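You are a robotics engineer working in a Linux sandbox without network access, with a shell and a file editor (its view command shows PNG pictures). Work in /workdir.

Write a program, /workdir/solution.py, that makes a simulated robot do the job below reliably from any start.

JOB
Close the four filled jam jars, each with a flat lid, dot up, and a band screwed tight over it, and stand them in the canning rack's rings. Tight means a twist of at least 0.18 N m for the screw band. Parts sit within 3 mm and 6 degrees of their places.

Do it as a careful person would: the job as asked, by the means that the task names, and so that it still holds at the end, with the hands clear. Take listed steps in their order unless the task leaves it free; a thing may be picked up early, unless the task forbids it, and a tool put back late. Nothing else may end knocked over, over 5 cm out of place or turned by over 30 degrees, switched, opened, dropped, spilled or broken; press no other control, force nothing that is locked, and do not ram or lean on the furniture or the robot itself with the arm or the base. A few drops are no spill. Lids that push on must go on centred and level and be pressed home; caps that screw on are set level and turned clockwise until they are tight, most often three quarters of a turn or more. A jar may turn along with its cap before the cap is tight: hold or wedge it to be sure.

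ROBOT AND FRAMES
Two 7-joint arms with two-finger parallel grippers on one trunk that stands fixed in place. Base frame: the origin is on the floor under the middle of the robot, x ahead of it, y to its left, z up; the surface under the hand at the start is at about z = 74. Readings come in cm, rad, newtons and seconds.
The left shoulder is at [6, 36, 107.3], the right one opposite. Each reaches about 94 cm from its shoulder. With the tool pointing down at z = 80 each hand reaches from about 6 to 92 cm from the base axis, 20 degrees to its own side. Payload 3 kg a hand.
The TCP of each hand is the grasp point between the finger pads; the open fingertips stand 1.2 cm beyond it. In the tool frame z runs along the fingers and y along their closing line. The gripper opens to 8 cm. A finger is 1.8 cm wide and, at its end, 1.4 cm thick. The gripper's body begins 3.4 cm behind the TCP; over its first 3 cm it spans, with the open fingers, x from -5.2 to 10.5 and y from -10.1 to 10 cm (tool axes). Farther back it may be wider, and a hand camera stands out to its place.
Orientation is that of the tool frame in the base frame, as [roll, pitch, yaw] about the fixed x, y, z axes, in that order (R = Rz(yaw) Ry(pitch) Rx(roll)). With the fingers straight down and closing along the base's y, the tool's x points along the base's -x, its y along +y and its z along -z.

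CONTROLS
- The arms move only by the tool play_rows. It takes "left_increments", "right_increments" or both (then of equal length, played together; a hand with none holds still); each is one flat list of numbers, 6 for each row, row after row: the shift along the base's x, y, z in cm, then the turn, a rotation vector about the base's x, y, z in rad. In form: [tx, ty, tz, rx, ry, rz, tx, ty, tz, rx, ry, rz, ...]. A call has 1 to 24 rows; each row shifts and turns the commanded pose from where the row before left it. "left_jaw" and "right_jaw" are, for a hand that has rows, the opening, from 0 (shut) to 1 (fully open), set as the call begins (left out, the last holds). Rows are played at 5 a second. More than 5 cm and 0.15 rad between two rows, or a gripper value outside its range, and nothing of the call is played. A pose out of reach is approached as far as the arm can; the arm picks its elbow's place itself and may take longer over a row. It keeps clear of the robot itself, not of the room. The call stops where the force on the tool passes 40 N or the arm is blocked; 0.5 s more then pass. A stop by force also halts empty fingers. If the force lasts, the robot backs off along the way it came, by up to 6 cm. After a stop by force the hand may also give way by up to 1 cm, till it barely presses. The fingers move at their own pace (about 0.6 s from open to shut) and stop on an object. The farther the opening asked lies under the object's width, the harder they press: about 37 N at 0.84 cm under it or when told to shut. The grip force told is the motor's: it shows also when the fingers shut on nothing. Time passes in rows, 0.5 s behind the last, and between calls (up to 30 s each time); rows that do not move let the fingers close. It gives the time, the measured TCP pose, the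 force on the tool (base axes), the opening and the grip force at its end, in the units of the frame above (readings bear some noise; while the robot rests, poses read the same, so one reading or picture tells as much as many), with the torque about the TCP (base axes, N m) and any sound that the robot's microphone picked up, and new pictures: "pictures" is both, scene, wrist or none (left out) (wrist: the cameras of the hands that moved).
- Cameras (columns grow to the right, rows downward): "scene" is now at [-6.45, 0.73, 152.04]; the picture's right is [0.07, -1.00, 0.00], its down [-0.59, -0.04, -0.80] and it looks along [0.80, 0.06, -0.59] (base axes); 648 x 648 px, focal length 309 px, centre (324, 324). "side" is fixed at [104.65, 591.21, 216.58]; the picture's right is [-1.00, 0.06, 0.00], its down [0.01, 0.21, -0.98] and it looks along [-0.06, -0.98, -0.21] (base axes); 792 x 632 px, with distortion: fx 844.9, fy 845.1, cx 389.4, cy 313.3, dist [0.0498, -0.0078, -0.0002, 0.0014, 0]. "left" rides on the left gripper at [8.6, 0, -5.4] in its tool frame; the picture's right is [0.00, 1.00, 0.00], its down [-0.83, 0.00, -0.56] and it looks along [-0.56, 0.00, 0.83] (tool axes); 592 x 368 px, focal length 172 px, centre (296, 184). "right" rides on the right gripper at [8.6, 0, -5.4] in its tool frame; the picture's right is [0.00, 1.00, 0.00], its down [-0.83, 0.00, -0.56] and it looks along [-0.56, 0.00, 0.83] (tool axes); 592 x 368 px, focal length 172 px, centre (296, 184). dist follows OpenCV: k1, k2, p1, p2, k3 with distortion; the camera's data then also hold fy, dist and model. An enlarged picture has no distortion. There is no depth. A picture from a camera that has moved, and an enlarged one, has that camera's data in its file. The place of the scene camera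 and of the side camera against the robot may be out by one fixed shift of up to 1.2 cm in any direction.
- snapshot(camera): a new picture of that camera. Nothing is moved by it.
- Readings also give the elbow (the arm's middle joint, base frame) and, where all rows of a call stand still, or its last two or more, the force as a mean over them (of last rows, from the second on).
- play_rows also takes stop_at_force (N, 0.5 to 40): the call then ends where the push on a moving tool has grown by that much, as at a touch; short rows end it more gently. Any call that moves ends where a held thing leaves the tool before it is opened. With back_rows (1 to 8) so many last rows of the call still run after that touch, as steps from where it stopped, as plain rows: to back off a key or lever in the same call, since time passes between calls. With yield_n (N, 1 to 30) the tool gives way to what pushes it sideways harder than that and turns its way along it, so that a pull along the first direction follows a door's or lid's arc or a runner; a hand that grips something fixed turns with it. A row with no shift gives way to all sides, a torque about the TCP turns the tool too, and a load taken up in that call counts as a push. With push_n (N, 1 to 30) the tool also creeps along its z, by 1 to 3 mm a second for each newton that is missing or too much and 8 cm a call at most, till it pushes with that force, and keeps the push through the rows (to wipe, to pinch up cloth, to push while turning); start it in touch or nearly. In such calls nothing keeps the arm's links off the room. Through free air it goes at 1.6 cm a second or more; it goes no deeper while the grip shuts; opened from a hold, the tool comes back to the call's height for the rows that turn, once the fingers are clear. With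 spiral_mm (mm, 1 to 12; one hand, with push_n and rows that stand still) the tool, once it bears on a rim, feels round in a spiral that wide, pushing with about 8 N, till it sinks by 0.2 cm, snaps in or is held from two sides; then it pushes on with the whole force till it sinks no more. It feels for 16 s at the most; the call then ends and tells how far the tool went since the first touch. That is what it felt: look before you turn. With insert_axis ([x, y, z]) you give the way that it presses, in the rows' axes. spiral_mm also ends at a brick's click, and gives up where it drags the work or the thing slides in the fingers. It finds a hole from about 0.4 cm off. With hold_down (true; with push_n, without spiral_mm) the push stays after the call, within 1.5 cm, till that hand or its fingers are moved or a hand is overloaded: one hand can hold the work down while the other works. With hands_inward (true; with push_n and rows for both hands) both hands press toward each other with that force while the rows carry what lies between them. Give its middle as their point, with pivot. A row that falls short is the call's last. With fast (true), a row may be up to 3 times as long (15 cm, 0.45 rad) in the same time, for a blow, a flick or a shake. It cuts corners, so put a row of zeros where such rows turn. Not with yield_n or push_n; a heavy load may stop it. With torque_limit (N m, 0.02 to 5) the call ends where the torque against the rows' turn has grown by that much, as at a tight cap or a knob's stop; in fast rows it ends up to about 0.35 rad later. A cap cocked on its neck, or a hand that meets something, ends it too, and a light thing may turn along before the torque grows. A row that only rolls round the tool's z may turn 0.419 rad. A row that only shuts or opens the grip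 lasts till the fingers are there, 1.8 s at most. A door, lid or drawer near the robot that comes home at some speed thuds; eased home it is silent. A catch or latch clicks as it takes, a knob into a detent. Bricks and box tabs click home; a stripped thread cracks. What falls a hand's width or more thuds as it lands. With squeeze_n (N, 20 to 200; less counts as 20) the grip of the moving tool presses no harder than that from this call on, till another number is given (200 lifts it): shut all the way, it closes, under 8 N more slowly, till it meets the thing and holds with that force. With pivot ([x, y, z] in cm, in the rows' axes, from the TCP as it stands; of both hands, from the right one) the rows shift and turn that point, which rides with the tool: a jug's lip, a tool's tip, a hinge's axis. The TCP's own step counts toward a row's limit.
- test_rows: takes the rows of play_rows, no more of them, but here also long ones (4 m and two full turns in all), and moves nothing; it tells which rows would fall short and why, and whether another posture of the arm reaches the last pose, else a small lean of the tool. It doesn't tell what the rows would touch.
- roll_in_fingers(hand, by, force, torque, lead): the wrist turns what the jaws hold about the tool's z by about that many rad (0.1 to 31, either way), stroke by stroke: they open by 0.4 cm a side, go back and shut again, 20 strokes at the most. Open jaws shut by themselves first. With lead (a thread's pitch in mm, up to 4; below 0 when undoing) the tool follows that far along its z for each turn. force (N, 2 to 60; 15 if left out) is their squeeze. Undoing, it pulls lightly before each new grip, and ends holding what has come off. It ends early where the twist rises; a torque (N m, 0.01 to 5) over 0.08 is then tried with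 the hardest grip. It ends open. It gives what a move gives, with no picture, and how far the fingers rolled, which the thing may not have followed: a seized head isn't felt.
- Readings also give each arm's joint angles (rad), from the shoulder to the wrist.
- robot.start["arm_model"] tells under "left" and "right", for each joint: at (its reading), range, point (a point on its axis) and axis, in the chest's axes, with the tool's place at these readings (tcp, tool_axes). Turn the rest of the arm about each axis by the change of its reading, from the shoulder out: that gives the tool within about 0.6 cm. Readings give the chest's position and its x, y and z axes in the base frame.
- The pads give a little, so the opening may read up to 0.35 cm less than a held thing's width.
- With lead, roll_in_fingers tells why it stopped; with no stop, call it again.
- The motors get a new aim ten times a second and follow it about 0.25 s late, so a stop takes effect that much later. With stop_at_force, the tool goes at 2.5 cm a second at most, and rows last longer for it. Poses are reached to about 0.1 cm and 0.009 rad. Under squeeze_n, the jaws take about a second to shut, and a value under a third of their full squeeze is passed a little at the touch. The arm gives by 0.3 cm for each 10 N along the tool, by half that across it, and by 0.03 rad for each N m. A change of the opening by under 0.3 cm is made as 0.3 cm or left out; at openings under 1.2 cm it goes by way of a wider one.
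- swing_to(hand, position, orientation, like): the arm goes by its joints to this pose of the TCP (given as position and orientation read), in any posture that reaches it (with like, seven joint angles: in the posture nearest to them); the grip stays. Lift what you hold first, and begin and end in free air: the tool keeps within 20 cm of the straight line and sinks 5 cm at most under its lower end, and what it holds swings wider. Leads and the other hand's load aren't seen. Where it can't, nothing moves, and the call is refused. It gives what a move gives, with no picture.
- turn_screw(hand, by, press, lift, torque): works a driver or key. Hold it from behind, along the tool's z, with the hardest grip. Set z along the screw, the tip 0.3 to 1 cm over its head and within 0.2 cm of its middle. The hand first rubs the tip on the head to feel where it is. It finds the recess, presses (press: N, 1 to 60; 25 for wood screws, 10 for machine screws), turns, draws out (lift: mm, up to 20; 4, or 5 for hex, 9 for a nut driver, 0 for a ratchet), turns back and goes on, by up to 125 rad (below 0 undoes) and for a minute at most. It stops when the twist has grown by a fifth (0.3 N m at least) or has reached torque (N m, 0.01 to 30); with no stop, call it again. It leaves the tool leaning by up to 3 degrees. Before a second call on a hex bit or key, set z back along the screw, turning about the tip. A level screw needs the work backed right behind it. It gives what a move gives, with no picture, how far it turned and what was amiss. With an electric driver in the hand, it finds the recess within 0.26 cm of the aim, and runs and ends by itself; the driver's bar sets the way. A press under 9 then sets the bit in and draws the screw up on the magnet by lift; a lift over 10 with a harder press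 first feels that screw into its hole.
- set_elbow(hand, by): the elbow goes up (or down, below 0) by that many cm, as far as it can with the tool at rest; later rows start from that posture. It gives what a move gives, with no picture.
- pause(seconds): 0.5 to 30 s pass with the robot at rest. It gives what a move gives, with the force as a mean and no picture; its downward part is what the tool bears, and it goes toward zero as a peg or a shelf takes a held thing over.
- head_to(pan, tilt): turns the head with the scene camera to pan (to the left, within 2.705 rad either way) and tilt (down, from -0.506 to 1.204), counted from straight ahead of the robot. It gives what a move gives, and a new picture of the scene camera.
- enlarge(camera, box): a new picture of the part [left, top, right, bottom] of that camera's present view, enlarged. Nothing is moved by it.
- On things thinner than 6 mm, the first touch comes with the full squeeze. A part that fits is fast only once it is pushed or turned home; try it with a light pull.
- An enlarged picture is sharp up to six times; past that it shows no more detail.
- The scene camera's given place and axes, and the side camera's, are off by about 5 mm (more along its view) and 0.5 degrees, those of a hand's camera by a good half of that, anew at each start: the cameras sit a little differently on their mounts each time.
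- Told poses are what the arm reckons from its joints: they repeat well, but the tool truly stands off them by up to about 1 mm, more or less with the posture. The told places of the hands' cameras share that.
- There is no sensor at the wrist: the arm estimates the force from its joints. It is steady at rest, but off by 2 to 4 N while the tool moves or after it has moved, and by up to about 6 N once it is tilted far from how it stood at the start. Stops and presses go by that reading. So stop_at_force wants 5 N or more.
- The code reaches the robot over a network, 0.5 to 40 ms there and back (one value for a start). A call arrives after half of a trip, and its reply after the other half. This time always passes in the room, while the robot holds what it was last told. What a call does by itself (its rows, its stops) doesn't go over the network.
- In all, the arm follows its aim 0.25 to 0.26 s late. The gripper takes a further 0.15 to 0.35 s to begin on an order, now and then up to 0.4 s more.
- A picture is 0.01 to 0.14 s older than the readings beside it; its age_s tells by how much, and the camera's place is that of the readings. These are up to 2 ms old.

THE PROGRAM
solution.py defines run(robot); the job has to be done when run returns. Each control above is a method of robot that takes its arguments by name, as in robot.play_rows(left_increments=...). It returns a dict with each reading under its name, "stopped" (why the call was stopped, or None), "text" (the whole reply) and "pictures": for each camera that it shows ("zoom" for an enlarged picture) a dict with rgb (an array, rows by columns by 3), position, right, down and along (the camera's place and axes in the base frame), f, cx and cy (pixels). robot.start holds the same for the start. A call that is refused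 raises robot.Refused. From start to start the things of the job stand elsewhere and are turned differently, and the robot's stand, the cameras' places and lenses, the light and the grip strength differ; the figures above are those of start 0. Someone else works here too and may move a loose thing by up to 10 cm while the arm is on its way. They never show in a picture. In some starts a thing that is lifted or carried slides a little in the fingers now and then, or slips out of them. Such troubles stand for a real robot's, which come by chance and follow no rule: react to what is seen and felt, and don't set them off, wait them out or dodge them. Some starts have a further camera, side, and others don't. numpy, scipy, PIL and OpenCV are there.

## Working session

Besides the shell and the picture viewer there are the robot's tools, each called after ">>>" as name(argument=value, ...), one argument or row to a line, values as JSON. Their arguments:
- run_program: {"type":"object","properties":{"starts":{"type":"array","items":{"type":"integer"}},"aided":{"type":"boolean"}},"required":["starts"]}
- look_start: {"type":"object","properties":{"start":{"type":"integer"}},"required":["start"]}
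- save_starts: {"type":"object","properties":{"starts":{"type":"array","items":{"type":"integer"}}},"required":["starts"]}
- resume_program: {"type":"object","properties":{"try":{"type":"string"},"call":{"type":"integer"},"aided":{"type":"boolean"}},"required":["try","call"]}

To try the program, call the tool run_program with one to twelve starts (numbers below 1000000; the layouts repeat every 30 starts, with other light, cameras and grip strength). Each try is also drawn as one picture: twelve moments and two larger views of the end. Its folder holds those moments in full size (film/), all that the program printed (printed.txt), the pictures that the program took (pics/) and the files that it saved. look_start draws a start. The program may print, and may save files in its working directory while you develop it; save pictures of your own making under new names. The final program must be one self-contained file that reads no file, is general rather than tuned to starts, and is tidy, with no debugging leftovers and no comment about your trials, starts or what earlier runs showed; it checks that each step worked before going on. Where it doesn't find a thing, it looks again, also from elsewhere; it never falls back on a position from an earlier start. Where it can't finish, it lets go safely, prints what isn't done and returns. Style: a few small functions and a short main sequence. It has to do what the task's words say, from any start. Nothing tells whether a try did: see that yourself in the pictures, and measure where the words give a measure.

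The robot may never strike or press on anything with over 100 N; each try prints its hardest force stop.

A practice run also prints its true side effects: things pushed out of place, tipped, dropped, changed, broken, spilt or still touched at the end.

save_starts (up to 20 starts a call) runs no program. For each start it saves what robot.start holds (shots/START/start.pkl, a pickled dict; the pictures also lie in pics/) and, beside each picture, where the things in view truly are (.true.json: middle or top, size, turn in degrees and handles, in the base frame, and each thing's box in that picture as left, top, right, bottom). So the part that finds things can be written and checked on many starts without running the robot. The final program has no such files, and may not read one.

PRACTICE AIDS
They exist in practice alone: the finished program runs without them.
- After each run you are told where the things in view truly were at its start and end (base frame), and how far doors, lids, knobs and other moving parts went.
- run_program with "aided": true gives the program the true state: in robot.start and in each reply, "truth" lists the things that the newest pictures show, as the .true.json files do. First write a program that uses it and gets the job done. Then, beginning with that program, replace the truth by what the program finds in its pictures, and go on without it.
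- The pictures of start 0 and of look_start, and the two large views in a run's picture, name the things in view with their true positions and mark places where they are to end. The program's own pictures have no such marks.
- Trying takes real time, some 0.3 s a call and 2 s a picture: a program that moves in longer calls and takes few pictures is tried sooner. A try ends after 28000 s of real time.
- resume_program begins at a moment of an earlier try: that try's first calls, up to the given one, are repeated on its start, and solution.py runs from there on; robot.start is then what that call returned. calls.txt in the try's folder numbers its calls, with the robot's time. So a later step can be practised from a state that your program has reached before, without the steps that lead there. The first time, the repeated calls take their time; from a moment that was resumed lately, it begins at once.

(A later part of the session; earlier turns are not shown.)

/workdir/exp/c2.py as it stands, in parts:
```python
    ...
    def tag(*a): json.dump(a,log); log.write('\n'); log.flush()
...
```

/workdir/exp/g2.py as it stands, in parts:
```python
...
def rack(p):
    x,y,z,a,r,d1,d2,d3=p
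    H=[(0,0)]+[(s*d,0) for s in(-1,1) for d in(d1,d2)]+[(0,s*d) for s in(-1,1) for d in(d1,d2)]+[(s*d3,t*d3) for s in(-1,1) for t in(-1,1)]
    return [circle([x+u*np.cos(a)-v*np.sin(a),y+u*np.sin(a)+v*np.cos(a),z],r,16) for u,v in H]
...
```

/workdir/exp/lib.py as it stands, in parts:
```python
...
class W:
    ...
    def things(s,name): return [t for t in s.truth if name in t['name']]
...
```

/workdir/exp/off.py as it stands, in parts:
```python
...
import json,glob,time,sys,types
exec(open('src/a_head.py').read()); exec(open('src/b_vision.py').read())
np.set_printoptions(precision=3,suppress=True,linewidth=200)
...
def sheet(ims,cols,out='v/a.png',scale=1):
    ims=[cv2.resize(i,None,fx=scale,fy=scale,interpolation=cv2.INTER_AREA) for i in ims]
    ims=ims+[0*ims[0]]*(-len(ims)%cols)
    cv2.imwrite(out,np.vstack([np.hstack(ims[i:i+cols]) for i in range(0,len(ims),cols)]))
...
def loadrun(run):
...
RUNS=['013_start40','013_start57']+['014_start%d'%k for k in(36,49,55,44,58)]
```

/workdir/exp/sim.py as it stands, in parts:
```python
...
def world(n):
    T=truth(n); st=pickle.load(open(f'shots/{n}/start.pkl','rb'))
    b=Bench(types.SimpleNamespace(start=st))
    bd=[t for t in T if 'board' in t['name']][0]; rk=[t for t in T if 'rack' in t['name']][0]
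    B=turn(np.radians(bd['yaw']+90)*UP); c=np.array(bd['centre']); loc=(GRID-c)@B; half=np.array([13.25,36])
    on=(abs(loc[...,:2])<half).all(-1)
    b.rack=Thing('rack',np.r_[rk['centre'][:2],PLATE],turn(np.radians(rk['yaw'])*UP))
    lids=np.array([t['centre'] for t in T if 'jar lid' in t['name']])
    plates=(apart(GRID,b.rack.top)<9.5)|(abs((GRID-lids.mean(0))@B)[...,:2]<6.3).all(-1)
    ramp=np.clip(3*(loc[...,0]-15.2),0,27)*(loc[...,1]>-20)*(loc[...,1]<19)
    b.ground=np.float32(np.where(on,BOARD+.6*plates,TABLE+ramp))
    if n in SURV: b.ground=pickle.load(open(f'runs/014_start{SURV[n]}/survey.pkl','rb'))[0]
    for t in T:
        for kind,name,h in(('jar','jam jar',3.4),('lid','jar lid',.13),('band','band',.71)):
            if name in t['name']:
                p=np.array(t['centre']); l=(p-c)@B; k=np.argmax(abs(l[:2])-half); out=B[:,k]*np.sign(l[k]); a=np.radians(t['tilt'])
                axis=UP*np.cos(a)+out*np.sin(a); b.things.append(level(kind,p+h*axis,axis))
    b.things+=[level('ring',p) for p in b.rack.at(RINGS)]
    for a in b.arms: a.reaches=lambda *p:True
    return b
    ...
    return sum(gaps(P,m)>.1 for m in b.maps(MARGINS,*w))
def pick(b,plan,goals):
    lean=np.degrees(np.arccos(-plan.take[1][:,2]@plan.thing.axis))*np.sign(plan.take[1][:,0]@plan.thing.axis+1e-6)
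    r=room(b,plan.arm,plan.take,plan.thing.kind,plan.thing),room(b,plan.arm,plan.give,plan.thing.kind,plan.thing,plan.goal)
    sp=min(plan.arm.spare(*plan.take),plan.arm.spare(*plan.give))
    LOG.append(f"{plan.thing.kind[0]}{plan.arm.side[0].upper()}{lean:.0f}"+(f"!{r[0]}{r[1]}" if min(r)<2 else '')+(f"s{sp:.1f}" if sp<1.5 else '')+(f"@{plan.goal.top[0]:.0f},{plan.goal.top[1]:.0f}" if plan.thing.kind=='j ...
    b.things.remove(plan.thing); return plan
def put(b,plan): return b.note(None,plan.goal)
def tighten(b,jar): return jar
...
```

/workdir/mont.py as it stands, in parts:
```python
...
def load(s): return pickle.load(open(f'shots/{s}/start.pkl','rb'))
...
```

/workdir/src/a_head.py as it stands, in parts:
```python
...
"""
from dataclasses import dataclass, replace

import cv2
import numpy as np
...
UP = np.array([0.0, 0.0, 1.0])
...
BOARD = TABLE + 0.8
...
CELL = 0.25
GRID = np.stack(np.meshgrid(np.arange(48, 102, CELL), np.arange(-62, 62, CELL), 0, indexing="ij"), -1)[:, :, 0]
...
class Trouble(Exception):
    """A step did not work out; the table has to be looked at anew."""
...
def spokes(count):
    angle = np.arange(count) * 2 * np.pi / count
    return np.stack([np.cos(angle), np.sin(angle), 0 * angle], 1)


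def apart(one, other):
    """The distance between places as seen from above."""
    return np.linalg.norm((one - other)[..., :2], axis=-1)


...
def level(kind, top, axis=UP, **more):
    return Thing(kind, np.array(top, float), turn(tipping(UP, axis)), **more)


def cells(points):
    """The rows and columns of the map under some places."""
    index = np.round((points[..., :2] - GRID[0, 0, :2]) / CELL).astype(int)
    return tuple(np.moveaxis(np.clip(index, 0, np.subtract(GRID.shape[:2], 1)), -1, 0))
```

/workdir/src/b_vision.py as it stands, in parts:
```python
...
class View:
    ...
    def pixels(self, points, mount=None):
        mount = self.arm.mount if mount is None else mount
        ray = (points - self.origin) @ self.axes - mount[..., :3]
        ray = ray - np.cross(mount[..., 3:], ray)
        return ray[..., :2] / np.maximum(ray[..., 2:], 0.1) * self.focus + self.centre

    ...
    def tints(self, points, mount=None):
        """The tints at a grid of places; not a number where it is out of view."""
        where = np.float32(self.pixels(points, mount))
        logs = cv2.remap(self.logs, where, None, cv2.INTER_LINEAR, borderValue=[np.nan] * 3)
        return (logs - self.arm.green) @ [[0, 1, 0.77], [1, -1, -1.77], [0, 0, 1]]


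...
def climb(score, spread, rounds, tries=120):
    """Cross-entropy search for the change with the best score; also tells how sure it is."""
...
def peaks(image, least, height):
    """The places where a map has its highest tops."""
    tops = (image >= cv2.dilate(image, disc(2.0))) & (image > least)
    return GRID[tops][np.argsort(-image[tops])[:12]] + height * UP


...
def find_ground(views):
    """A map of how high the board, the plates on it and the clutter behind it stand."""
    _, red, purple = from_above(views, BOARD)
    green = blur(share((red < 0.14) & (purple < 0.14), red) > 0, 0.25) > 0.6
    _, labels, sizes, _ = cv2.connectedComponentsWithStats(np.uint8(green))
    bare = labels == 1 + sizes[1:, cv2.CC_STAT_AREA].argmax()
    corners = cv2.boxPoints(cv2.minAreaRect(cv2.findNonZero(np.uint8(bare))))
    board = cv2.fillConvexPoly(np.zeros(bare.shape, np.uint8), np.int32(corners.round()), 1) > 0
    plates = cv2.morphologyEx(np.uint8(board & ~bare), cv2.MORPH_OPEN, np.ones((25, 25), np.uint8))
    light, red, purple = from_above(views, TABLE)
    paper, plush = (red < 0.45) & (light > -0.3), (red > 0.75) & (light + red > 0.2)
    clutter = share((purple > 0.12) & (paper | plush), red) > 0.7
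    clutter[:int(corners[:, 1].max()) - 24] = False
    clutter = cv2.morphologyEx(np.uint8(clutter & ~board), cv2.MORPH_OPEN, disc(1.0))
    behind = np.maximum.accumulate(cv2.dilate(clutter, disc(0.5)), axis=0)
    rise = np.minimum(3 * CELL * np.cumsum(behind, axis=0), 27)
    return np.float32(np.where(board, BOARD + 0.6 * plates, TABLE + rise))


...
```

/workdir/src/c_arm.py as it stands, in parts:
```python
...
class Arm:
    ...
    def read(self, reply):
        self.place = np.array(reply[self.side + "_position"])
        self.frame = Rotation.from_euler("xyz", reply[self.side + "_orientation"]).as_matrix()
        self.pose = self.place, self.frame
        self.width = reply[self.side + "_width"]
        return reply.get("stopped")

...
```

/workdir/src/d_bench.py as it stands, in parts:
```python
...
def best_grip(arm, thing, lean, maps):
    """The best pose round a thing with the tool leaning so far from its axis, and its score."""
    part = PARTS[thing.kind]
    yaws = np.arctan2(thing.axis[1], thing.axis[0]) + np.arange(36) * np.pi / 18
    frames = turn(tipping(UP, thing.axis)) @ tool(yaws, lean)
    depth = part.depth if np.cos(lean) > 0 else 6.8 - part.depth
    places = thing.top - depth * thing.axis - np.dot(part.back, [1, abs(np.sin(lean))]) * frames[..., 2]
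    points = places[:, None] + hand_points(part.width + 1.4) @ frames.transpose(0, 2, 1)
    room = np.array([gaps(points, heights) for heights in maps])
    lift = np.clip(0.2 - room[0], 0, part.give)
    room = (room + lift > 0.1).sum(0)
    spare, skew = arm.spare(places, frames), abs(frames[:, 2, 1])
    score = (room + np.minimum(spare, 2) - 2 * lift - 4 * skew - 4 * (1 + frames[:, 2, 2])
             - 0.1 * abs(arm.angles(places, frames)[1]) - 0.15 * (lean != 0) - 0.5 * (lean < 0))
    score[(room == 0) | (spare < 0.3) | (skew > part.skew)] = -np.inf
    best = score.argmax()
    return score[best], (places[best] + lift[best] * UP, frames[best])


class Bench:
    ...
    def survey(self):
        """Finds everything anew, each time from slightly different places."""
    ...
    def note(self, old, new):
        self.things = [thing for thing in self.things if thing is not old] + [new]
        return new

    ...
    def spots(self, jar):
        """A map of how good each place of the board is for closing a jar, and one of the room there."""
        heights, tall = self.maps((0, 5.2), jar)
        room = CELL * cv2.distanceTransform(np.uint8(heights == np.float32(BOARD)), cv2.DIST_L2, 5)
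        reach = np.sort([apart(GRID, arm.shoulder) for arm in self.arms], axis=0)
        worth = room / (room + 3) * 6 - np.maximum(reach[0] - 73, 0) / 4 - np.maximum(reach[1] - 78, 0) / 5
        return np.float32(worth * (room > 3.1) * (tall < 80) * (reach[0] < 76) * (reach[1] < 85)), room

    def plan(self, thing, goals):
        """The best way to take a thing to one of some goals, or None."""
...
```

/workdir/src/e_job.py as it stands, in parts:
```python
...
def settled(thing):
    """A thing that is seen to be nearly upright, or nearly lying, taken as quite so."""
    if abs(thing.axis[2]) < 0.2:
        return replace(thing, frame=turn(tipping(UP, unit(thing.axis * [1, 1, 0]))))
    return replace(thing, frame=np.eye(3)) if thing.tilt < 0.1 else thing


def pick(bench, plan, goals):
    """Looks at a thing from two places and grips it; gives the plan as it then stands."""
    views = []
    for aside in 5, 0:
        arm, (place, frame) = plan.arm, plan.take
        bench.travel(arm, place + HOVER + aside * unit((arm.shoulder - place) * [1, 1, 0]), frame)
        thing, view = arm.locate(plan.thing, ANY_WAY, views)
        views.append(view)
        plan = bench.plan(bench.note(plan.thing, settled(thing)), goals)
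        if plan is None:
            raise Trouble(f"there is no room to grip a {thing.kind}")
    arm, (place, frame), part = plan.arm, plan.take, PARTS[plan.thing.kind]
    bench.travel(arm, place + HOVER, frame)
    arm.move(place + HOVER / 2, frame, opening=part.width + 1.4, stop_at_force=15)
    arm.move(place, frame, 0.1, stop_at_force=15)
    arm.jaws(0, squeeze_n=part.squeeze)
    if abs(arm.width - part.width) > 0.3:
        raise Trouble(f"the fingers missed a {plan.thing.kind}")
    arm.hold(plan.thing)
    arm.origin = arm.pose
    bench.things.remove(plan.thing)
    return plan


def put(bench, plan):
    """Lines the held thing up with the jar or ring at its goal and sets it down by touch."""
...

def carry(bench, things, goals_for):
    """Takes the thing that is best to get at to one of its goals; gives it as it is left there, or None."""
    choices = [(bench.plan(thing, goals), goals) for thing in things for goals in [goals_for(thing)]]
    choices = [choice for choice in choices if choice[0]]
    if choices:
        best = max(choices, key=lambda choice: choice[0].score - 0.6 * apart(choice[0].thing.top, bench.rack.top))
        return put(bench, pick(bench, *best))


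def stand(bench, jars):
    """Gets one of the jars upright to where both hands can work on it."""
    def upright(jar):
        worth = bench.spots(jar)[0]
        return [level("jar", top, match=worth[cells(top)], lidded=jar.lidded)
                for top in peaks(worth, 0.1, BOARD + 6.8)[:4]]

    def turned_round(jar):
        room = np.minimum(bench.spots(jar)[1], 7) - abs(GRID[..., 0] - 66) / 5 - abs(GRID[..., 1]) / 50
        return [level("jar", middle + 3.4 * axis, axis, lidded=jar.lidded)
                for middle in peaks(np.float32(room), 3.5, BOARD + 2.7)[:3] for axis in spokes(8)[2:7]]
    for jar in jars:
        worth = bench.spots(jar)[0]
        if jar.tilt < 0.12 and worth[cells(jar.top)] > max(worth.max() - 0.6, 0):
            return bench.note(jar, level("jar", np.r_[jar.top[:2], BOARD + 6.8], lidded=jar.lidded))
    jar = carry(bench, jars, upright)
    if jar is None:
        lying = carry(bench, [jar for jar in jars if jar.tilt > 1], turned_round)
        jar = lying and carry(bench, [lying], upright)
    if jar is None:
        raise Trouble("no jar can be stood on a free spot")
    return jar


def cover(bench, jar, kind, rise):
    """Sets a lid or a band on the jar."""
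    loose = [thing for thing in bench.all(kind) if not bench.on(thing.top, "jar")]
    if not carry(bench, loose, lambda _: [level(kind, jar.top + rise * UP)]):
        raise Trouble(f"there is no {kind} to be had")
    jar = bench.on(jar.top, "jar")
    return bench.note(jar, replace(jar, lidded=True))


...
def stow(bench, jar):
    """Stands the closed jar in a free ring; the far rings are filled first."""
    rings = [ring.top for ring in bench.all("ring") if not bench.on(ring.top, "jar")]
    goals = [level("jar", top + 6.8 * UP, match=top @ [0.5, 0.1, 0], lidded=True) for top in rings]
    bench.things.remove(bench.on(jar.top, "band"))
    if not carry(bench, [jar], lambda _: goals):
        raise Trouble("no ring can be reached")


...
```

```bash
cd /workdir && python3 - <<'E'
s=open('exp/sim.py').read()
s=s.replace("bd=[t for t in T if 'board' in t['name']][0]; rk=[t for t in T if 'rack' in t['name']][0]","rk=[t for t in T if 'rack' in t['name']][0]; bd=([t for t in T if 'board' in t['name']]+[dict(centre=np.array(rk['centre'])-[2.2,0,0],yaw=[t for t in T if 'jar lid' in t['name']][0]['yaw'])])[0]")
s=s.replace("np.arccos(-plan.take[1][:,2]@plan.thing.axis)","np.arccos(min(1,-plan.take[1][:,2]@plan.thing.axis))")
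s=s.replace("def put(b,plan): return b.note(None,plan.goal)","def put(b,plan): return b.note(None,plan.goal)")
open('exp/sim.py','w').write(s)
s=open('src/e_job.py').read()
s=s.replace('''    if not carry(bench, loose, lambda _: [level(kind, jar.top + rise * UP)]):
        raise Trouble(f"there is no {kind} to be had")
    jar = bench.on(jar.top, "jar")
    return bench.note(jar, replace(jar, lidded=True))
''','''    part = carry(bench, loose, lambda _: [level(kind, jar.top + rise * UP)])
    if part is None:
        raise Trouble(f"there is no {kind} to be had")
    if kind == "lid":
        bench.things.remove(part)
    jar = bench.on(jar.top, "jar")
    return bench.note(jar, replace(jar, lidded=True))
''')
open('src/e_job.py','w').write(s)
E
OMP_NUM_THREADS=1 OPENBLAS_NUM_THREADS=1 python3 exp/sim.py
```

```text
0 jL0@65,-14 lR9 bR0 jL0 | jL0@65,-14 lR17 bR9 jL0s1.5 | jL0@66,-1 lR0 bR9 jL0 | jL0@66,-1 lR9 bR0 jL0 | 7s
1 lR9 bL0 jL9 | jL0@66,-11 lR0s0.6 bR0 jR-14 | jL0@66,-11 lR0 bR0 jL0 | jL0@66,-11 lR0 bR26 jR0 | 5s
2 jL0@65,14 lR0 bR0 jL9 | jL-14@65,14 lR0 bR0 jR9 | jL0@65,14 lR0 bR0 jR0 | jL0@65,14 lR0 bR17 jR0 | 6s
3 jL0@66,14 lR0 bR0 jL9 | jL0@66,-11 lR0s0.8 bR0 jR9 | jL9@66,-11 lR0 bR0 jL0 | jL0@66,-11 lR0 bR17 jR0 | 6s
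4 jR0@64,16 lR0 bR0 jL0 | jL0@66,-6 lR17 bL0 jR17 | jL0@66,-6 lR0 bR0 jL0 | jL0@66,-6 lR0 bR0 jL0 | 7s
5 jR0@67,8 lR0 bR9 jR9 | jL0@67,8 lR0 bR17 jR0 | jL0@68,11 lR0 bR0 jL0 | jL0@68,11 lR0 bR0 jR0 | 6s
6 jL0@71,-4 lR0!13s0.3 bR17 jL9 | jL0@70,-3 lR0 bR0 jL34 | jL60@70,-7 lR26 bR0 jL0 | jL0@70,-7 FAIL there is no lid to be had lid[87.  -4.5 76.8]t0 band[ 86.  -24.5  76.2]t17 jar[70.5 -6.8 81.6]t0 5s
7 jL0@67,11 lR0 bL9 jL17 | jL0@67,12 lR0 bR0 jR9 | jL0@67,12 lR0 bR0 jL0 | jL0@67,12 lR0 bR0 jR0 | 5s
8 jL0@66,14 lR0 bL9 jL9 | jL-14@66,14 lR0s0.4 bL0 jR-14 | jL0@66,14 lR0 bR9 jR0 | jL34@66,-12 lR0 bR0 jR0 | 6s
9 jL0@65,1 lR0 bL0 jL0 | jL0@65,1 lR17 bL17 jL9 | jL0@66,-1 lR0 bR0 jL0 | jL0@66,-1 lR9 bR34 jL0 | 6s
10 jL9@68,12 lR0 bR0 jL9 | jL0@68,12 lR0 bR9 jR0 | jL0@68,12 lR0 bR17 jR0 | jL132@64,9 FAIL no jar can be stood on a free spot lid[ 82.  -27.5  76.8]t0 band[ 60.7 -38.6  76. ]t12 jar[64.3  8.8 77.5]t90 5s
11 jL0@64,2 lR0 bL17 jL0 | jL0@66,-1 lR17 bL0 jL9 | jL0@66,-1 lR0 bR9 jL0 | jL0@66,-1 lR9 bR0 jL0 | 6s
12 jL0@66,-11 lR9 bR17 jL0 | jL0@66,-1 lR17 bR0 jL9 | jL0@66,-1 lR0 bR0s1.4 jL0 | jL9@66,-1 lR9 bR0 jL0 | 6s
13 jL0@66,14 lR0 bL9 jL9 | jL0@66,-11 lR0s0.8 bR9 jR9 | jL60@66,-11 lR0 bR0 jL0 | jL0@66,-11 lR0 bR17 jR0 | 6s
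14 jR0@64,-2 lR0 bL17 jL0 | jL0@66,-6 lR17 bR0 jR17 | jL0@66,-6 lR0 bR0 jL0 | jL0@66,-6 lR0 bR26 jL0 | 8s
15 jL0@66,-1 lR9 bL17 jL0 | jL0@66,-2 lR17 bR0 jL9 | jL9@66,-2 lR0 bR0 jL0 | jL0@66,-2 lR9 bR9 jL0 | 6s
16 jL9@72,-5 lR0 bR0 jL17 | jL0@71,-6 lR26 bR0 jR34 | jR60@71,-6 lR0 bR0 jL0 | jL0@71,-6 lR17 bR9 jL0 | 6s
17 jL0@69,-1 lR0 bR17 jL17 | jL0@71,-6 lR26 bR0 jR34 | jL0@71,-6 lR0 bR0 jL0 | jL60@71,-6 lR17 bR0 jL0 | 6s
18 jR0@72,-5 lR0s1.5 bR17 jL9 | jL9@72,-5 lR34 bL0 jL26 | jL0@71,-5 lR0 bR0 jL0 | jL0@71,-5 lR26 bR9 jL0 | 6s
19 jL0@67,-11 lR9 bR17 jL0 | jL0@65,-4 lR17 bR0 jL0 | jL0@65,-9 lR0 bR0 jL0 | jL109!13s1.3@66,1 FAIL no jar can be stood on a free spot lid[ 81.8 -12.4  76.8]t0 band[ 76.9 -23.8  76.2]t0 jar[65.5  0.6 77.5]t90 6s
20 jL0@66,-0 lR9 bL0 jL0 | jL0@66,-0 lR17 bL17 jL9 | jL0@66,-1 lR0 bR0 jL0 | jL60@66,-1 lR9 bR0 jL0 | 6s
21 jL-14@65,3 lR0 bR17 jR9 | jL0@68,8 lR0 bR0 jR0 | jL0@69,10 lR0 bR0 jR0 | jL0@69,10 lR0 bR9 jR0 | 6s
22 jL0@66,14 lR0 bL9 jL9 | jL-14@66,14 lR0s0.8 bL0 jR9 | jL0@66,-11 lR0 bR0 jL0 | jL34@66,-11 lR0 bR0 jR0 | 6s
23 lR9 bL0 jR9 | jL0@69,10 lR0 bR0 jR0 | jL34@69,10 lR0 bR0 jR0 | jL0@69,10 lR0 bR0 jR0 | 5s
24 lR9 bR0s1.5 jL17 | jL0@70,8 lR0 bR0 jR0 | jL0@69,10 lR0 bR0 jR0 | jL0@69,10 lR0 bR26 jR0 | 5s
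25 jL0@66,-9 lR9 bL0!13 jL9 | jL0@66,-9 lR17 bR0 jR-14 | jL0@66,-9 lR0 bR0 jL0 | jR60@66,-9 lR9 bR0 jR0 | 6s
26 jL0@66,14 lR0 bR0 jL9 | jL0@66,-11 lR0s0.6 bR0 jR9 | jL9@66,-11 lR0 bR0 jL0 | jL0@66,-11 lR0 bR0 jR0 | 6s
27 jL26@67,12 lR0 bL0 jL17 | jL0@67,12 lR0 bR0 jR9 | jL60@67,12 lR0 bR0 jL0 | jL120@64,9 FAIL no jar can be stood on a free spot lid[ 82.  -27.5  76.8]t0 band[ 84.6 -39.1  76. ]t13 jar[64.3  8.8 77.5]t90 5s
28 jL0@66,-11 lR9 bL0 jL9 | jL0@66,-11 lR9 bR0 jR9 | jL60@66,-11 lR0 bR0 jL0 | jL120@64,14 FAIL no jar can be stood on a free spot lid[ 82.  -22.5  76.8]t0 band[ 58.6 -32.5  75.9]t11 jar[64.1 13.6 77.5]t90 6s
29 jL0@67,-10 lR9 bL0 jL9 | jL0@66,-11 lR0s0.8 bR0 jR9 | jL0@66,-11 lR0 bR0 jL0 | jL9@66,-11 lR0 bR9 jR0 | 6s
```

```bash
cd /workdir && cat > exp/t7.py <<'E'
exec(open('exp/off.py').read())
# leaflet: plane fit by photo-consistency of its print
ims=[]
for run in RUNS[2:]:
    V,T,arms=loadrun(run); vs=[v for v in V if v.tag[0]=='survey']
    H=pickle.load(open(f'runs/{run}/survey.pkl','rb'))[0]
    rk=[t for t in T if 'rack' in t['name']][0]; y0=rk['centre'][1]
    j=int((y0+62)/CELL); foot=[GRID[np.argmax(H[150:,k]>75)+150,k,0] for k in(j-20,j+50)]
    def plane(p,u,v): return np.stack([p[0]+p[1]*u+p[2]*v,y0+u,74+v],-1)
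    u,v=np.meshgrid(np.arange(-8,14,.2),np.arange(1,9,.2))
    def score(P):
        out=[]
        for p in P:
            L=np.array([w.tints(plane(p+p0,u,v))[...,0] for w in (vs[0],vs[2],vs[3],vs[5])]); L=L-np.nanmean(L,(1,2),keepdims=True)
            out.append(-np.nanmean(np.nanvar(L,0))/np.nanvar(L))
        return np.array(out)
    p0=np.array([foot[0]+1,(foot[1]-foot[0])/17.5,.4])
    p=climb(score,[1,.02,.15],8,60)+p0; print(run,'map foot',foot,'plane',p,score([p-p0]),'y0',y0)
    u2,v2=np.meshgrid(np.arange(28,-28,-.1),np.arange(28,-2,-.1))
    for w in vs[0],vs[3]:
        ims.append(cv2.remap(w.rgb,np.float32(w.pixels(plane(p,u2,v2))),None,1)[...,::-1])
sheet(ims,2)
E
python3 exp/t7.py 2>&1 | grep -v -i warn
```

```text
  out.append(-np.nanmean(np.nanvar(L,0))/np.nanvar(L))
014_start36 map foot [np.float64(85.5), np.float64(94.5)] plane [94.049  0.589  1.457] [-0.157] y0 12.0
014_start49 map foot [np.float64(92.0), np.float64(90.75)] plane [91.152 -0.076  0.619] [-0.104] y0 11.5
014_start55 map foot [np.float64(90.25), np.float64(89.75)] plane [85.5   -0.049  1.131] [-0.254] y0 3.9
014_start44 map foot [np.float64(90.25), np.float64(91.25)] plane [90.18   0.062  0.577] [-0.277] y0 7.0
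014_start58 map foot [np.float64(90.0), np.float64(89.5)] plane [95.45   0.042  0.01 ] [-0.383] y0 2.0
```

View /workdir/v/a.png

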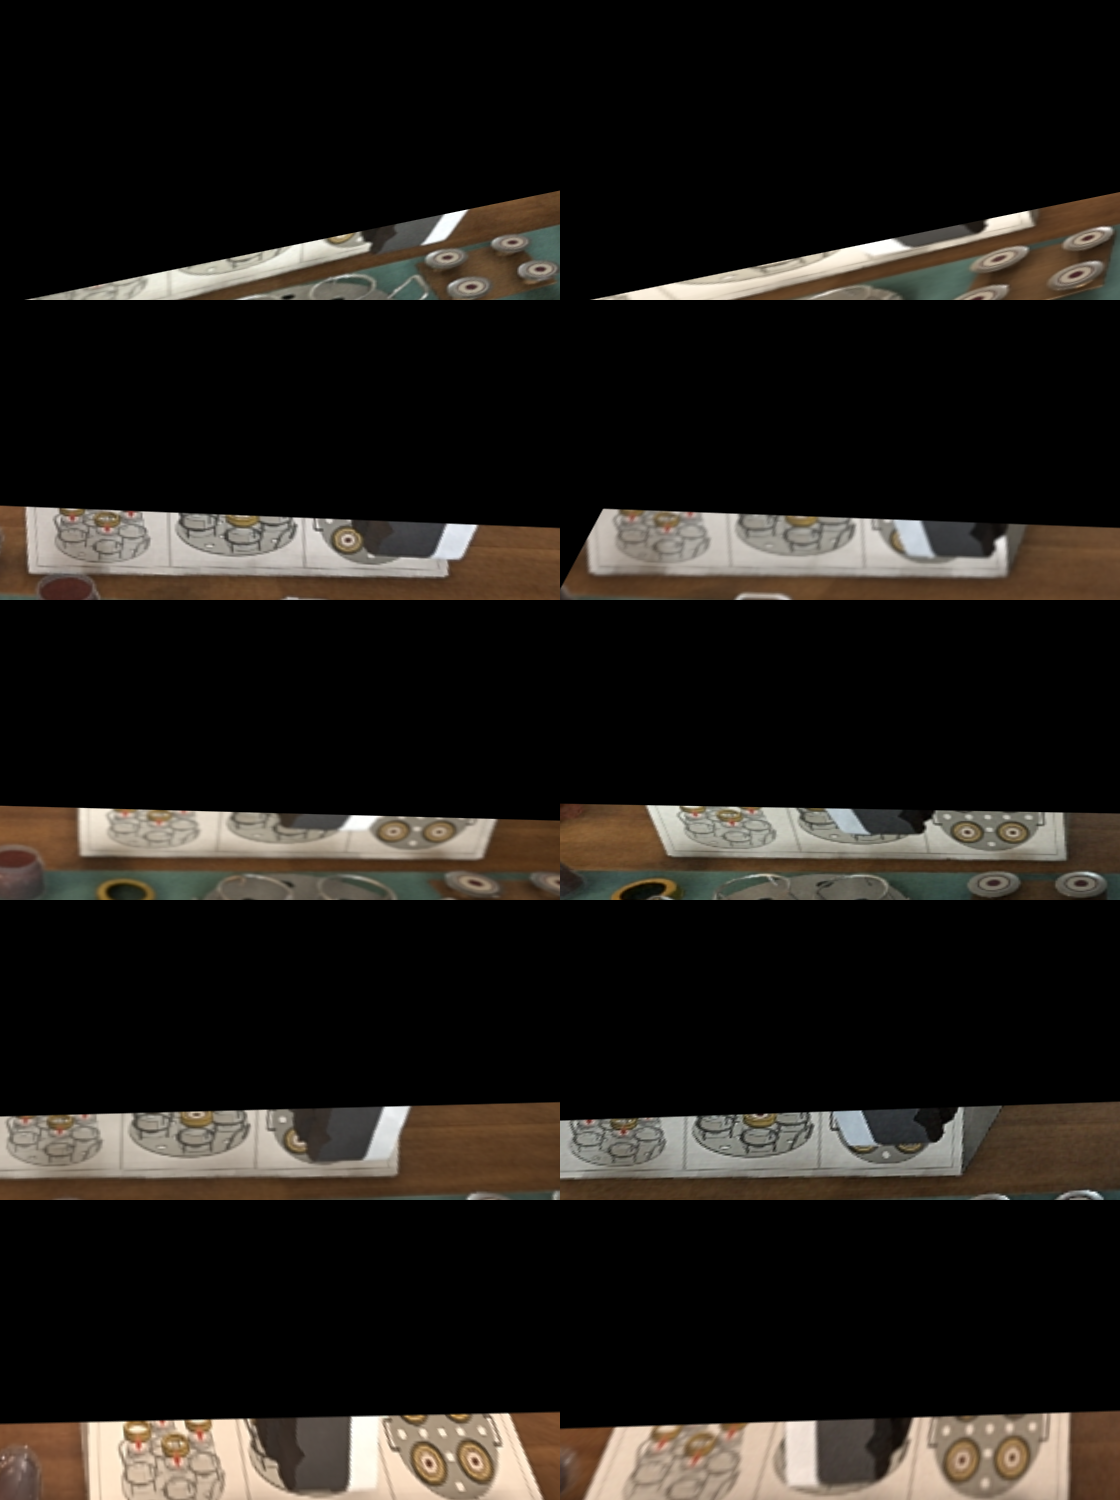

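```bash
cd /workdir && python3 - <<'E'
s=open('src/b_vision.py').read().replace('np.minimum(3 * CELL * np.cumsum','np.minimum(1.8 * CELL * np.cumsum'); open('src/b_vision.py','w').write(s)
s=open('exp/sim.py').read().replace('np.clip(3*(loc','np.clip(1.8*(loc'); open('exp/sim.py','w').write(s)
s=open('src/e_job.py').read()
a=s.index('def carry('); b=s.index('def cover(')
s=s[:a]+'''def carry(bench, things, goals_for):
    """Takes the thing that is best to get at to one of its goals; gives it as it is left there, or None.

    What lies near the rack goes first, as the filled rack will be in its way.
    """
    plans = [plan for thing in things if (plan := bench.plan(thing, goals_for(thing)))]
    if plans:
        best = max(plans, key=lambda plan: plan.score - 0.2 * min(apart(plan.thing.top, bench.rack.top), 22))
        return put(bench, pick(bench, best))


def standing_places(bench, jar):
    worth = bench.spots(jar)[0]
    return [level("jar", top, match=worth[cells(top)], lidded=jar.lidded)
            for top in peaks(worth, 0.1, BOARD + 6.8)[:4]]


def lying_places(bench, jar):
    """Ways to lay a jar down so that it can then be taken by its neck."""
    room = np.minimum(bench.spots(jar)[1], 7) - apart(GRID, np.r_[68, jar.top[1:]]) / 8
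    places = [level("jar", middle + 3.4 * axis, axis, lidded=jar.lidded)
              for middle in peaks(np.float32(room), 2.5, BOARD + 2.7)[:2] for axis in spokes(8)[2:7]]
    onward = standing_places(bench, jar)[:2]
    return [replace(place, match=plan.score) for place in places if (plan := bench.plan(place, onward))]


def stand(bench, jars):
    """Gets one of the jars upright to where both hands can work on it."""
    for jar in jars:
        worth = bench.spots(jar)[0]
        if jar.tilt < 0.12 and worth[cells(jar.top)] > max(worth.max() - 0.6, 0):
            return bench.note(jar, level("jar", np.r_[jar.top[:2], BOARD + 6.8], lidded=jar.lidded))
    upright = partial(standing_places, bench)
    jar = carry(bench, jars, upright)
    if jar is None:
        lying = carry(bench, [jar for jar in jars if jar.tilt > 1], partial(lying_places, bench))
        jar = lying and carry(bench, [lying], upright)
    if jar is None:
        raise Trouble("no jar can be stood on a free spot")
    return jar


'''+s[b:]
s=s.replace('def pick(bench, plan, goals):','def pick(bench, plan):').replace('settled(thing)), goals)','settled(thing)), [plan.goal])')
open('src/e_job.py','w').write(s)
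s=open('src/a_head.py').read().replace('from dataclasses import dataclass, replace\n','from dataclasses import dataclass, replace\nfrom functools import partial\n'); open('src/a_head.py','w').write(s)
s=open('exp/sim.py').read().replace('def pick(b,plan,goals)','def pick(b,plan)'); open('exp/sim.py','w').write(s)
E
export OMP_NUM_THREADS=1 OPENBLAS_NUM_THREADS=1; python3 exp/t5.py | grep -E 'band|MISS|FALSE'; python3 exp/sim.py
```

```text
   band 0.38 e0.2 t0/0 | 0.33 e0.4 t0/0 | 0.32 e0.3 t0/0 | 0.30 e0.6 t0/17
   band 0.45 e0.6 t0/0 | 0.40 e0.4 t0/0 | 0.34 e0.6 t0/0 | 0.33 e0.4 t0/16
   band 0.44 e0.4 t0/12 | 0.38 e0.3 t0/0 | 0.36 e0.4 t0/14 | 0.34 e0.4 t0/0
   band 0.48 e0.3 t0/0 | 0.42 e0.1 t0/0 | 0.40 e0.2 t0/0 | 0.39 e0.3 t0/13
   band 0.40 e0.4 t0/0 | 0.34 e0.5 t0/11 | 0.32 e0.3 t0/0 | 0.28 e0.7 t0/0
0 jL0@65,-14 lR9 bR0 jL0 | jL0@65,-14 lR9 bR9 jL0s1.5 | jL0@66,-1 lR9 bR0 jL0 | jL0@66,-1 lR17 bR9 jL0 | 6s
1 lR9 bL0 jL9 | jL0@66,-11 lR9 bR0 jR-14 | jL0@66,-11 lR0 bR0 jL0 | jL0@66,-11 lR0 bR26 jR0 | 4s
2 jL0@65,14 lR0 bR0 jL9 | jL0@65,14 lR0 bR0 jR9 | jL0@65,14 lR0 bR0 jR0 | jL9@65,14 lR0 bR17 jR0 | 6s
3 jL0@66,14 lR0 bR0 jL9 | jL0@66,-11 lR9 bR0 jR9 | jL0@66,-11 lR0 bR0 jL0 | jL9@66,-11 lR0 bR17 jR0 | 6s
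4 jR0@64,16 lR0 bR0 jL0 | jL0@66,-6 lR17 bL0 jR17 | jL0@66,-6 lR0 bR0 jL0 | jL0@66,-6 lR0 bR0 jL0 | 6s
5 jR0@67,8 lR0 bR0 jR9 | jL0@68,11 lR0 bL9 jR0 | jL0@68,11 lR0 bR0 jL0 | jL0@68,11 lR0 bR17 jR0 | 5s
6 jL0@71,-4 lR0 bR0 jL9 | jL0@71,-4 lR26 bR17 jL34 | jL0@70,-3 lR9 bR0 jL0 | jL60@70,-7 FAIL there is no lid to be had lid[87.  -4.5 76.8]t0 band[ 86.  -24.5  76.2]t17 jar[70.5 -6.8 81.6]t0 5s
7 jL0@67,11 lR0 bR0 jL17 | jL0@67,12 lR0 bL9 jR9 | jL0@67,12 lR0 bR0 jL0 | jL0@67,12 lR0 bR0 jR0 | 5s
8 jL0@66,14 lR0 bL9 jL9 | jL0@66,14 lR9 bR0 jR-14 | jL17@66,14 lR0 bL0 jR0 | jL34@66,-12 lR0 bR9 jR0 | 5s
9 jL0@65,1 lR0 bL0 jL0 | jL0@65,1 lR0 bR0 jL9 | jL0@65,1 lR9 bL17 jL0 | jL0@66,-1 lR17!13 bR34 jL0 | 5s
10 jL0@68,12 lR0 bR0 jL9 | jL0@68,12 lR0 bR0 jR0 | jL9@68,12 lR0 bR17 jR0 | jL120@66,28 jL60@68,12 lR0 bR9 jL0 | 6s
11 jL0@64,2 lR0 bR0 jL0 | jL0@66,-13 lR9 bL0 jL9 | jL0@66,-1 lR9 bR9 jL0 | jL0@66,-1 lR17!13 bR0 jL0 | 6s
12 jL0@66,-11 lR9 bR0 jL0 | jL0@66,-11 lR9 bR17 jL9 | jL0@66,-1 lR9 bR0s1.4 jL0 | jL9@66,-1 lR17!13 bR0 jL0 | 6s
13 jL0@66,14 lR0 bR0 jL9 | jL0@66,14 lR9 bL9 jR9 | jL0@66,-11 lR0 bR9 jL0 | jL60@66,-11 lR0 bR17 jR0 | 5s
14 jR0@64,-2 lR0 bR0 jL0 | jL0@64,16 lR0 bR0 jR17 | jL0@66,-6 lR17 bR0 jL0 | jL0@66,-6 lR0 bR26 jL0 | 6s
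15 jL0@66,-1 lR9 bR0 jL0 | jL0@66,-1 lR0 bR0 jL9 | jL0@66,-1 lR9 bR9 jL0 | jL9@66,-1 lR17 bL17 jL0 | 6s
16 jL9@72,-5 lR0 bR0 jL17 | jL0@71,-6 lR0 bR0 jR34 | jL0@71,-6 lR34 bR0 jL0 | jR60@71,-6 FAIL there is no lid to be had lid[87.  -9.5 76.8]t0 band[ 84.8 -29.7  76.1]t16 jar[71.  -5.8 81.6]t0 5s
17 jL0@69,-1 lR0 bR0 jL17 | jL0@69,-1 lR0 bR0 jR34 | jL0@69,-1 lR34 bR17 jL0 | jL60@71,-6 FAIL there is no lid to be had lid[87.  -9.5 76.8]t0 band[ 64.3 -27.9  75.9]t11 jar[71.  -5.8 81.6]t0 5s
18 jR0@72,-5 lR0 bR17 jL9 | jL0@72,-5 lR0s1.5 bR0 jL26 | jL9@72,-5 lR34 bR9 jL0 | jL0@72,-5 FAIL there is no lid to be had lid[87.2 -7.6 76.8]t0 band[64.  -8.4 76. ]t14 jar[71.8 -4.8 81.6]t0 5s
19 jL0@67,-11 lR9 bR17 jL0 | jL0@65,-4 lR0 bR0 jL0 | jL0@65,-4 lR9 bR0 jL0 | jL132@66,43 jL60@65,-4 lR26 bR0 jL0 | 6s
20 jL0@66,-0 lR9 bL0 jL0 | jL0@66,-0 lR0 bR0 jL9 | jL0@66,-0 lR9 bR0 jL0 | jL60@66,-0 lR17!13 bL17 jL0 | 5s
21 jL0@68,8 lR0 bR0 jR9 | jL0@69,10 lR0 bR0 jR0 | jL0@69,10 lR0 bR9 jR0 | jL17@69,10 lR0 bR17 jR0 | 5s
22 jL0@66,14 lR0 bL9 jL9 | jL0@66,14 lR9 bR0 jR9 | jL17@66,14 lR0 bL0 jL0 | jL34@66,-11 lR0 bR0 jR0 | 5s
23 lR9 bL0 jR9 | jL0@69,10 lR0 bR0 jR0 | jL0@69,10 lR0 bR0 jR0 | jL34@69,10 lR0 bR0 jR0 | 4s
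24 lR9 bR0s1.5 jL17 | jL0@68,8 lR0 bR0 jR0 | jL0@69,10 lR0 bR0 jR0 | jL0@69,10 lR0 bR26 jR0 | 4s
25 jL0@66,-9 lR9 bL0 jL9 | jL0@66,-9 lR17 bR0 jR-14 | jL0@66,-9 lR0 bR0 jL0 | jR60@66,-9 lR9 bR0 jR0 | 6s
26 jL0@66,14 lR0 bR0 jL9 | jL0@66,-11 lR9 bR0 jR9 | jL0@66,-11 lR0 bR0 jL0 | jL9@66,-11 lR0 bR0 jR0 | 6s
27 jL0@67,12 lR0 bL0 jL17 | jL17@67,12 lR0 bR0 jR9 | jL60@67,12 lR0 bR0 jL0 | jL120@66,28 jL60@67,12 lR0 bR17 jR0 | 5s
28 jL0@66,-11 lR9 bL0 jL9 | jL0@66,-11 lR9 bR0 jR9 | jL60@66,-11 lR0 bR0 jL0 | jL120@66,31 jL60@66,-11 lR0 bR0 jR0 | 6s
29 jL0@67,-10 lR9 bR0 jL9 | jL0@66,14 lR9 bR0 jR9 | jL0@66,14 lR0 bR0 jL0 | jL9@66,-11 lR0 bR9 jR0 | 6s
```

```bash
cd /workdir && python3 - <<'E'
s=open('src/e_job.py').read()
a=s.index('def carry('); b=s.index('def standing_places(')
s=s[:a]+'''def carry(bench, things, goals_for):
    """Takes one of the things to one of its goals; gives it as it is left there, or None.

    What lies near the rack's far side goes first, before jars stand in its way
    there, unless the hand has little room at it.
    """
    things = sorted(things, key=lambda thing: apart(thing.top, bench.rack.top + [8, 0, 0]))
    plans = [plan for thing in things if (plan := bench.plan(thing, goals_for(thing)))]
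    if plans:
        return put(bench, pick(bench, max(plans, key=lambda plan: min(plan.score, 0))))


'''+s[b:]
s=s.replace('match=top @ [0.5, 0.1, 0], lidded=True)','match=(top - bench.rack.top) @ [0.5, 0.1, 0] + 3, lidded=True)')
open('src/e_job.py','w').write(s)
s=open('src/d_bench.py').read()
s=s.replace("score = (room + np.minimum(spare, 2)","score = (room - 15 * (room < 2) + np.minimum(spare, 2)")
open('src/d_bench.py','w').write(s)
E
export OMP_NUM_THREADS=1 OPENBLAS_NUM_THREADS=1; python3 exp/sim.py
```

```text
0 jL0@65,-14 lR17 bR0 jL0 | jL0@65,-14 lR0 bR9 jL0s1.5 | jL0@66,-1 lR9 bR9 jL0 | jL0@66,-1 lR0 bR0 jL0 | 6s
1 lR9 bL0 jL9 | jL0@66,-11 lR9 bR0 jR-14 | jL0@66,-11 lR0 bR26 jL0 | jL0@66,-11 lR0 bR0 jR0 | 4s
2 jL9@65,14 lR0 bR0 jL9 | jL0@65,14 lR0 bR0 jR9 | jL0@65,14 lR0 bR0 jR0 | jL0@65,14 lR0 bR17 jR0 | 7s
3 jL0@66,14 lR9 bR0 jL9 | jL9@66,-11 lR9 bR0 jR9 | jL0@66,-11 lR0 bR17 jL0 | jL0@66,-11 lR0 bR0 jR0 | 6s
4 jL0@64,16 lR17 bR0 jL0 | jR0@66,-6 lR9 bR0 jR17 | jL0@66,-6 lR0 bL0 jL0 | jL0@66,-6 lR0 bR0 jL0 | 6s
5 jL0@69,10 lR0 bL9 jR9 | jR0@67,8 lR0 bR0 jR0 | jL0@68,11 lR0 bR17 jL0 | jL0@68,11 lR0 bR0 jR0 | 5s
6 jL0@71,-4 lR34s0.7 bR17 jL9 | jL0@70,-3 lR9 bR0 jL34 | jL60@70,-7 lR26 bR17 jL0 | jL0@70,-7 lR0 bR0 jL0 | 5s
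7 jL0@67,11 lR0 bL9 jL17 | jL0@67,11 lR0 bR0 jR9 | jL0@67,12 lR0 bR0 jL0 | jL0@67,12 lR0 bR0 jR0 | 5s
8 jL17@67,-12 lR9 bR9 jL9 | jL0@66,14 lR0 bL0 jR-14 | jL34@66,14 lR0 bR9 jR0 | jL0@66,14 lR0 bR0 jR0 | 5s
9 jL0@65,1 lR17 bL9 jL0 | jL0@65,1 lR0 bL17 jL9 | jL0@66,-1 lR9 bR34 jL0 | jL0@66,-1 lR0 bR0 jL0 | 5s
10 jL9@68,12 lR0 bR9 jL9 | jL0@68,12 lR0 bR0 jR0 | jL0@68,12 lR0 bR17 jR0 | jL120@66,28 jL60@68,12 lR0 bR0 jL0 | 6s
11 jL0@64,2 lR17 bL17 jL0 | jL0@66,-1 lR9 bL0 jL9 | jL0@66,-1 lR9 bR9 jL0 | jL0@66,-1 lR0 bR0 jL0 | 6s
12 jL0@66,-11 lR17 bR17 jL0 | jL0@66,-1 lR9 bR0s1.4 jL9 | jL9@66,-1 lR9 bR0 jL0 | jL0@66,-1 lR0 bR0 jL0 | 6s
13 jL0@66,14 lR9 bL9 jL9 | jL0@66,-11 lR9 bR9 jR9 | jL60@66,-11 lR0 bR17 jL0 | jL0@66,-11 lR0 bR0 jR0 | 6s
14 jL0@64,-2 lR17 bL17 jL0 | jL0@66,-6 lR9 bR0 jR17 | jL0@66,-6 lR0 bR26 jL0 | jL0@66,-6 lR0 bR0 jL0 | 7s
15 jL0@66,-1 lR9s0.9 bL17 jL0 | jL9@66,-2 lR9 bR0 jL9 | jL0@66,-2 lR9 bR0 jL0 | jL0@66,-2 lR0 bR9 jL0 | 6s
16 jL9@72,-5 lR26 bR0 jL17 | jL0@71,-6 lR9 bR0 jR34 | jR60@71,-6 lR17 bR9 jL0 | jL0@71,-6 lR0 bR0 jL0 | 5s
17 jL0@69,-1 lR26 bR17 jL17 | jL0@71,-6 lR9 bR0 jR34 | jL0@71,-6 lR17 bR0 jL0 | jL60@71,-6 lR0 bR0 jL0 | 5s
18 jL9@72,-5 lR34 bL17 jL9 | jR0@72,-5 lR9s1.4 bL0 jL26 | jL0@71,-5 lR26 bR0 jL0 | jL0@71,-5 lR0 bR9 jL0 | 5s
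19 jL0@67,-11 lR17 bR17 jL0 | jL0@65,-4 lR9 bR0 jL0 | jL0@65,-9 lR9 bR0 jL0 | jL132@66,43 jL60@65,-12 lR9 bR0 jL0 | 6s
20 jL0@66,-0 lR17 bL0 jL0 | jL0@66,-0 lR0 bL17 jL9 | jL0@66,-1 lR9 bR0 jL0 | jL60@66,-1 lR0 bR0 jL0 | 5s
21 jL17@70,8 lR0 bR17 jR9 | jL0@70,8 lR0 bR0 jR0 | jL0@70,8 lR0 bR9 jL0 | jL0@69,10 lR0 bR0 jR0 | 5s
22 jL17@66,14 lR9 bL9 jL9 | jL0@66,14 lR0 bL0 jR9 | jL0@66,-11 lR0 bR0 jL0 | jL34@66,-11 lR0 bR0 jR0 | 5s
23 lR9 bL0 jR9 | jL0@69,10 lR0 bR0 jR0 | jL34@69,10 lR0 bR0 jR0 | jL0@69,10 lR0 bR0 jR0 | 4s
24 lR0s1.5 bR0s1.5 jL17 | jL0@70,8 lR0 bR0 jR0 | jL0@69,10 lR0 bR26 jR0 | jL0@69,10 lR0 bR0 jR0 | 4s
25 jL0@66,-9 lR17 bL0 jL9 | jL0@66,-9 lR0 bR0 jR-14 | jL0@66,-9 lR9 bR0 jL0 | jR60@66,-9 lR0 bR0 jR0 | 6s
26 jL0@66,14 lR9 bR0 jL9 | jL9@66,-11 lR9 bR0 jR9 | jL0@66,-11 lR0 bR0 jL0 | jL0@66,-11 lR0 bR0 jR0 | 5s
27 jL17@67,12 lR0 bL0 jL17 | jL0@67,12 lR0 bR0 jR9 | jL60@67,12 lR0 bR17 jL0 | jL120@66,28 jL60@67,12 lR0 bR0 jR0 | 6s
28 jL0@66,-11 lR9 bL0 jL9 | jL0@66,-11 lR9 bR0 jR9 | jL60@66,-11 lR0 bR0 jL0 | jL120@66,31 jL60@66,-11 lR0 bR0 jR0 | 6s
29 jL0@67,-10 lR9 bL0 jL9 | jL0@66,-11 lR9 bR0 jR9 | jL9@66,-11 lR0 bR9 jL0 | jL0@66,-11 lR0 bR0 jR0 | 6s
```

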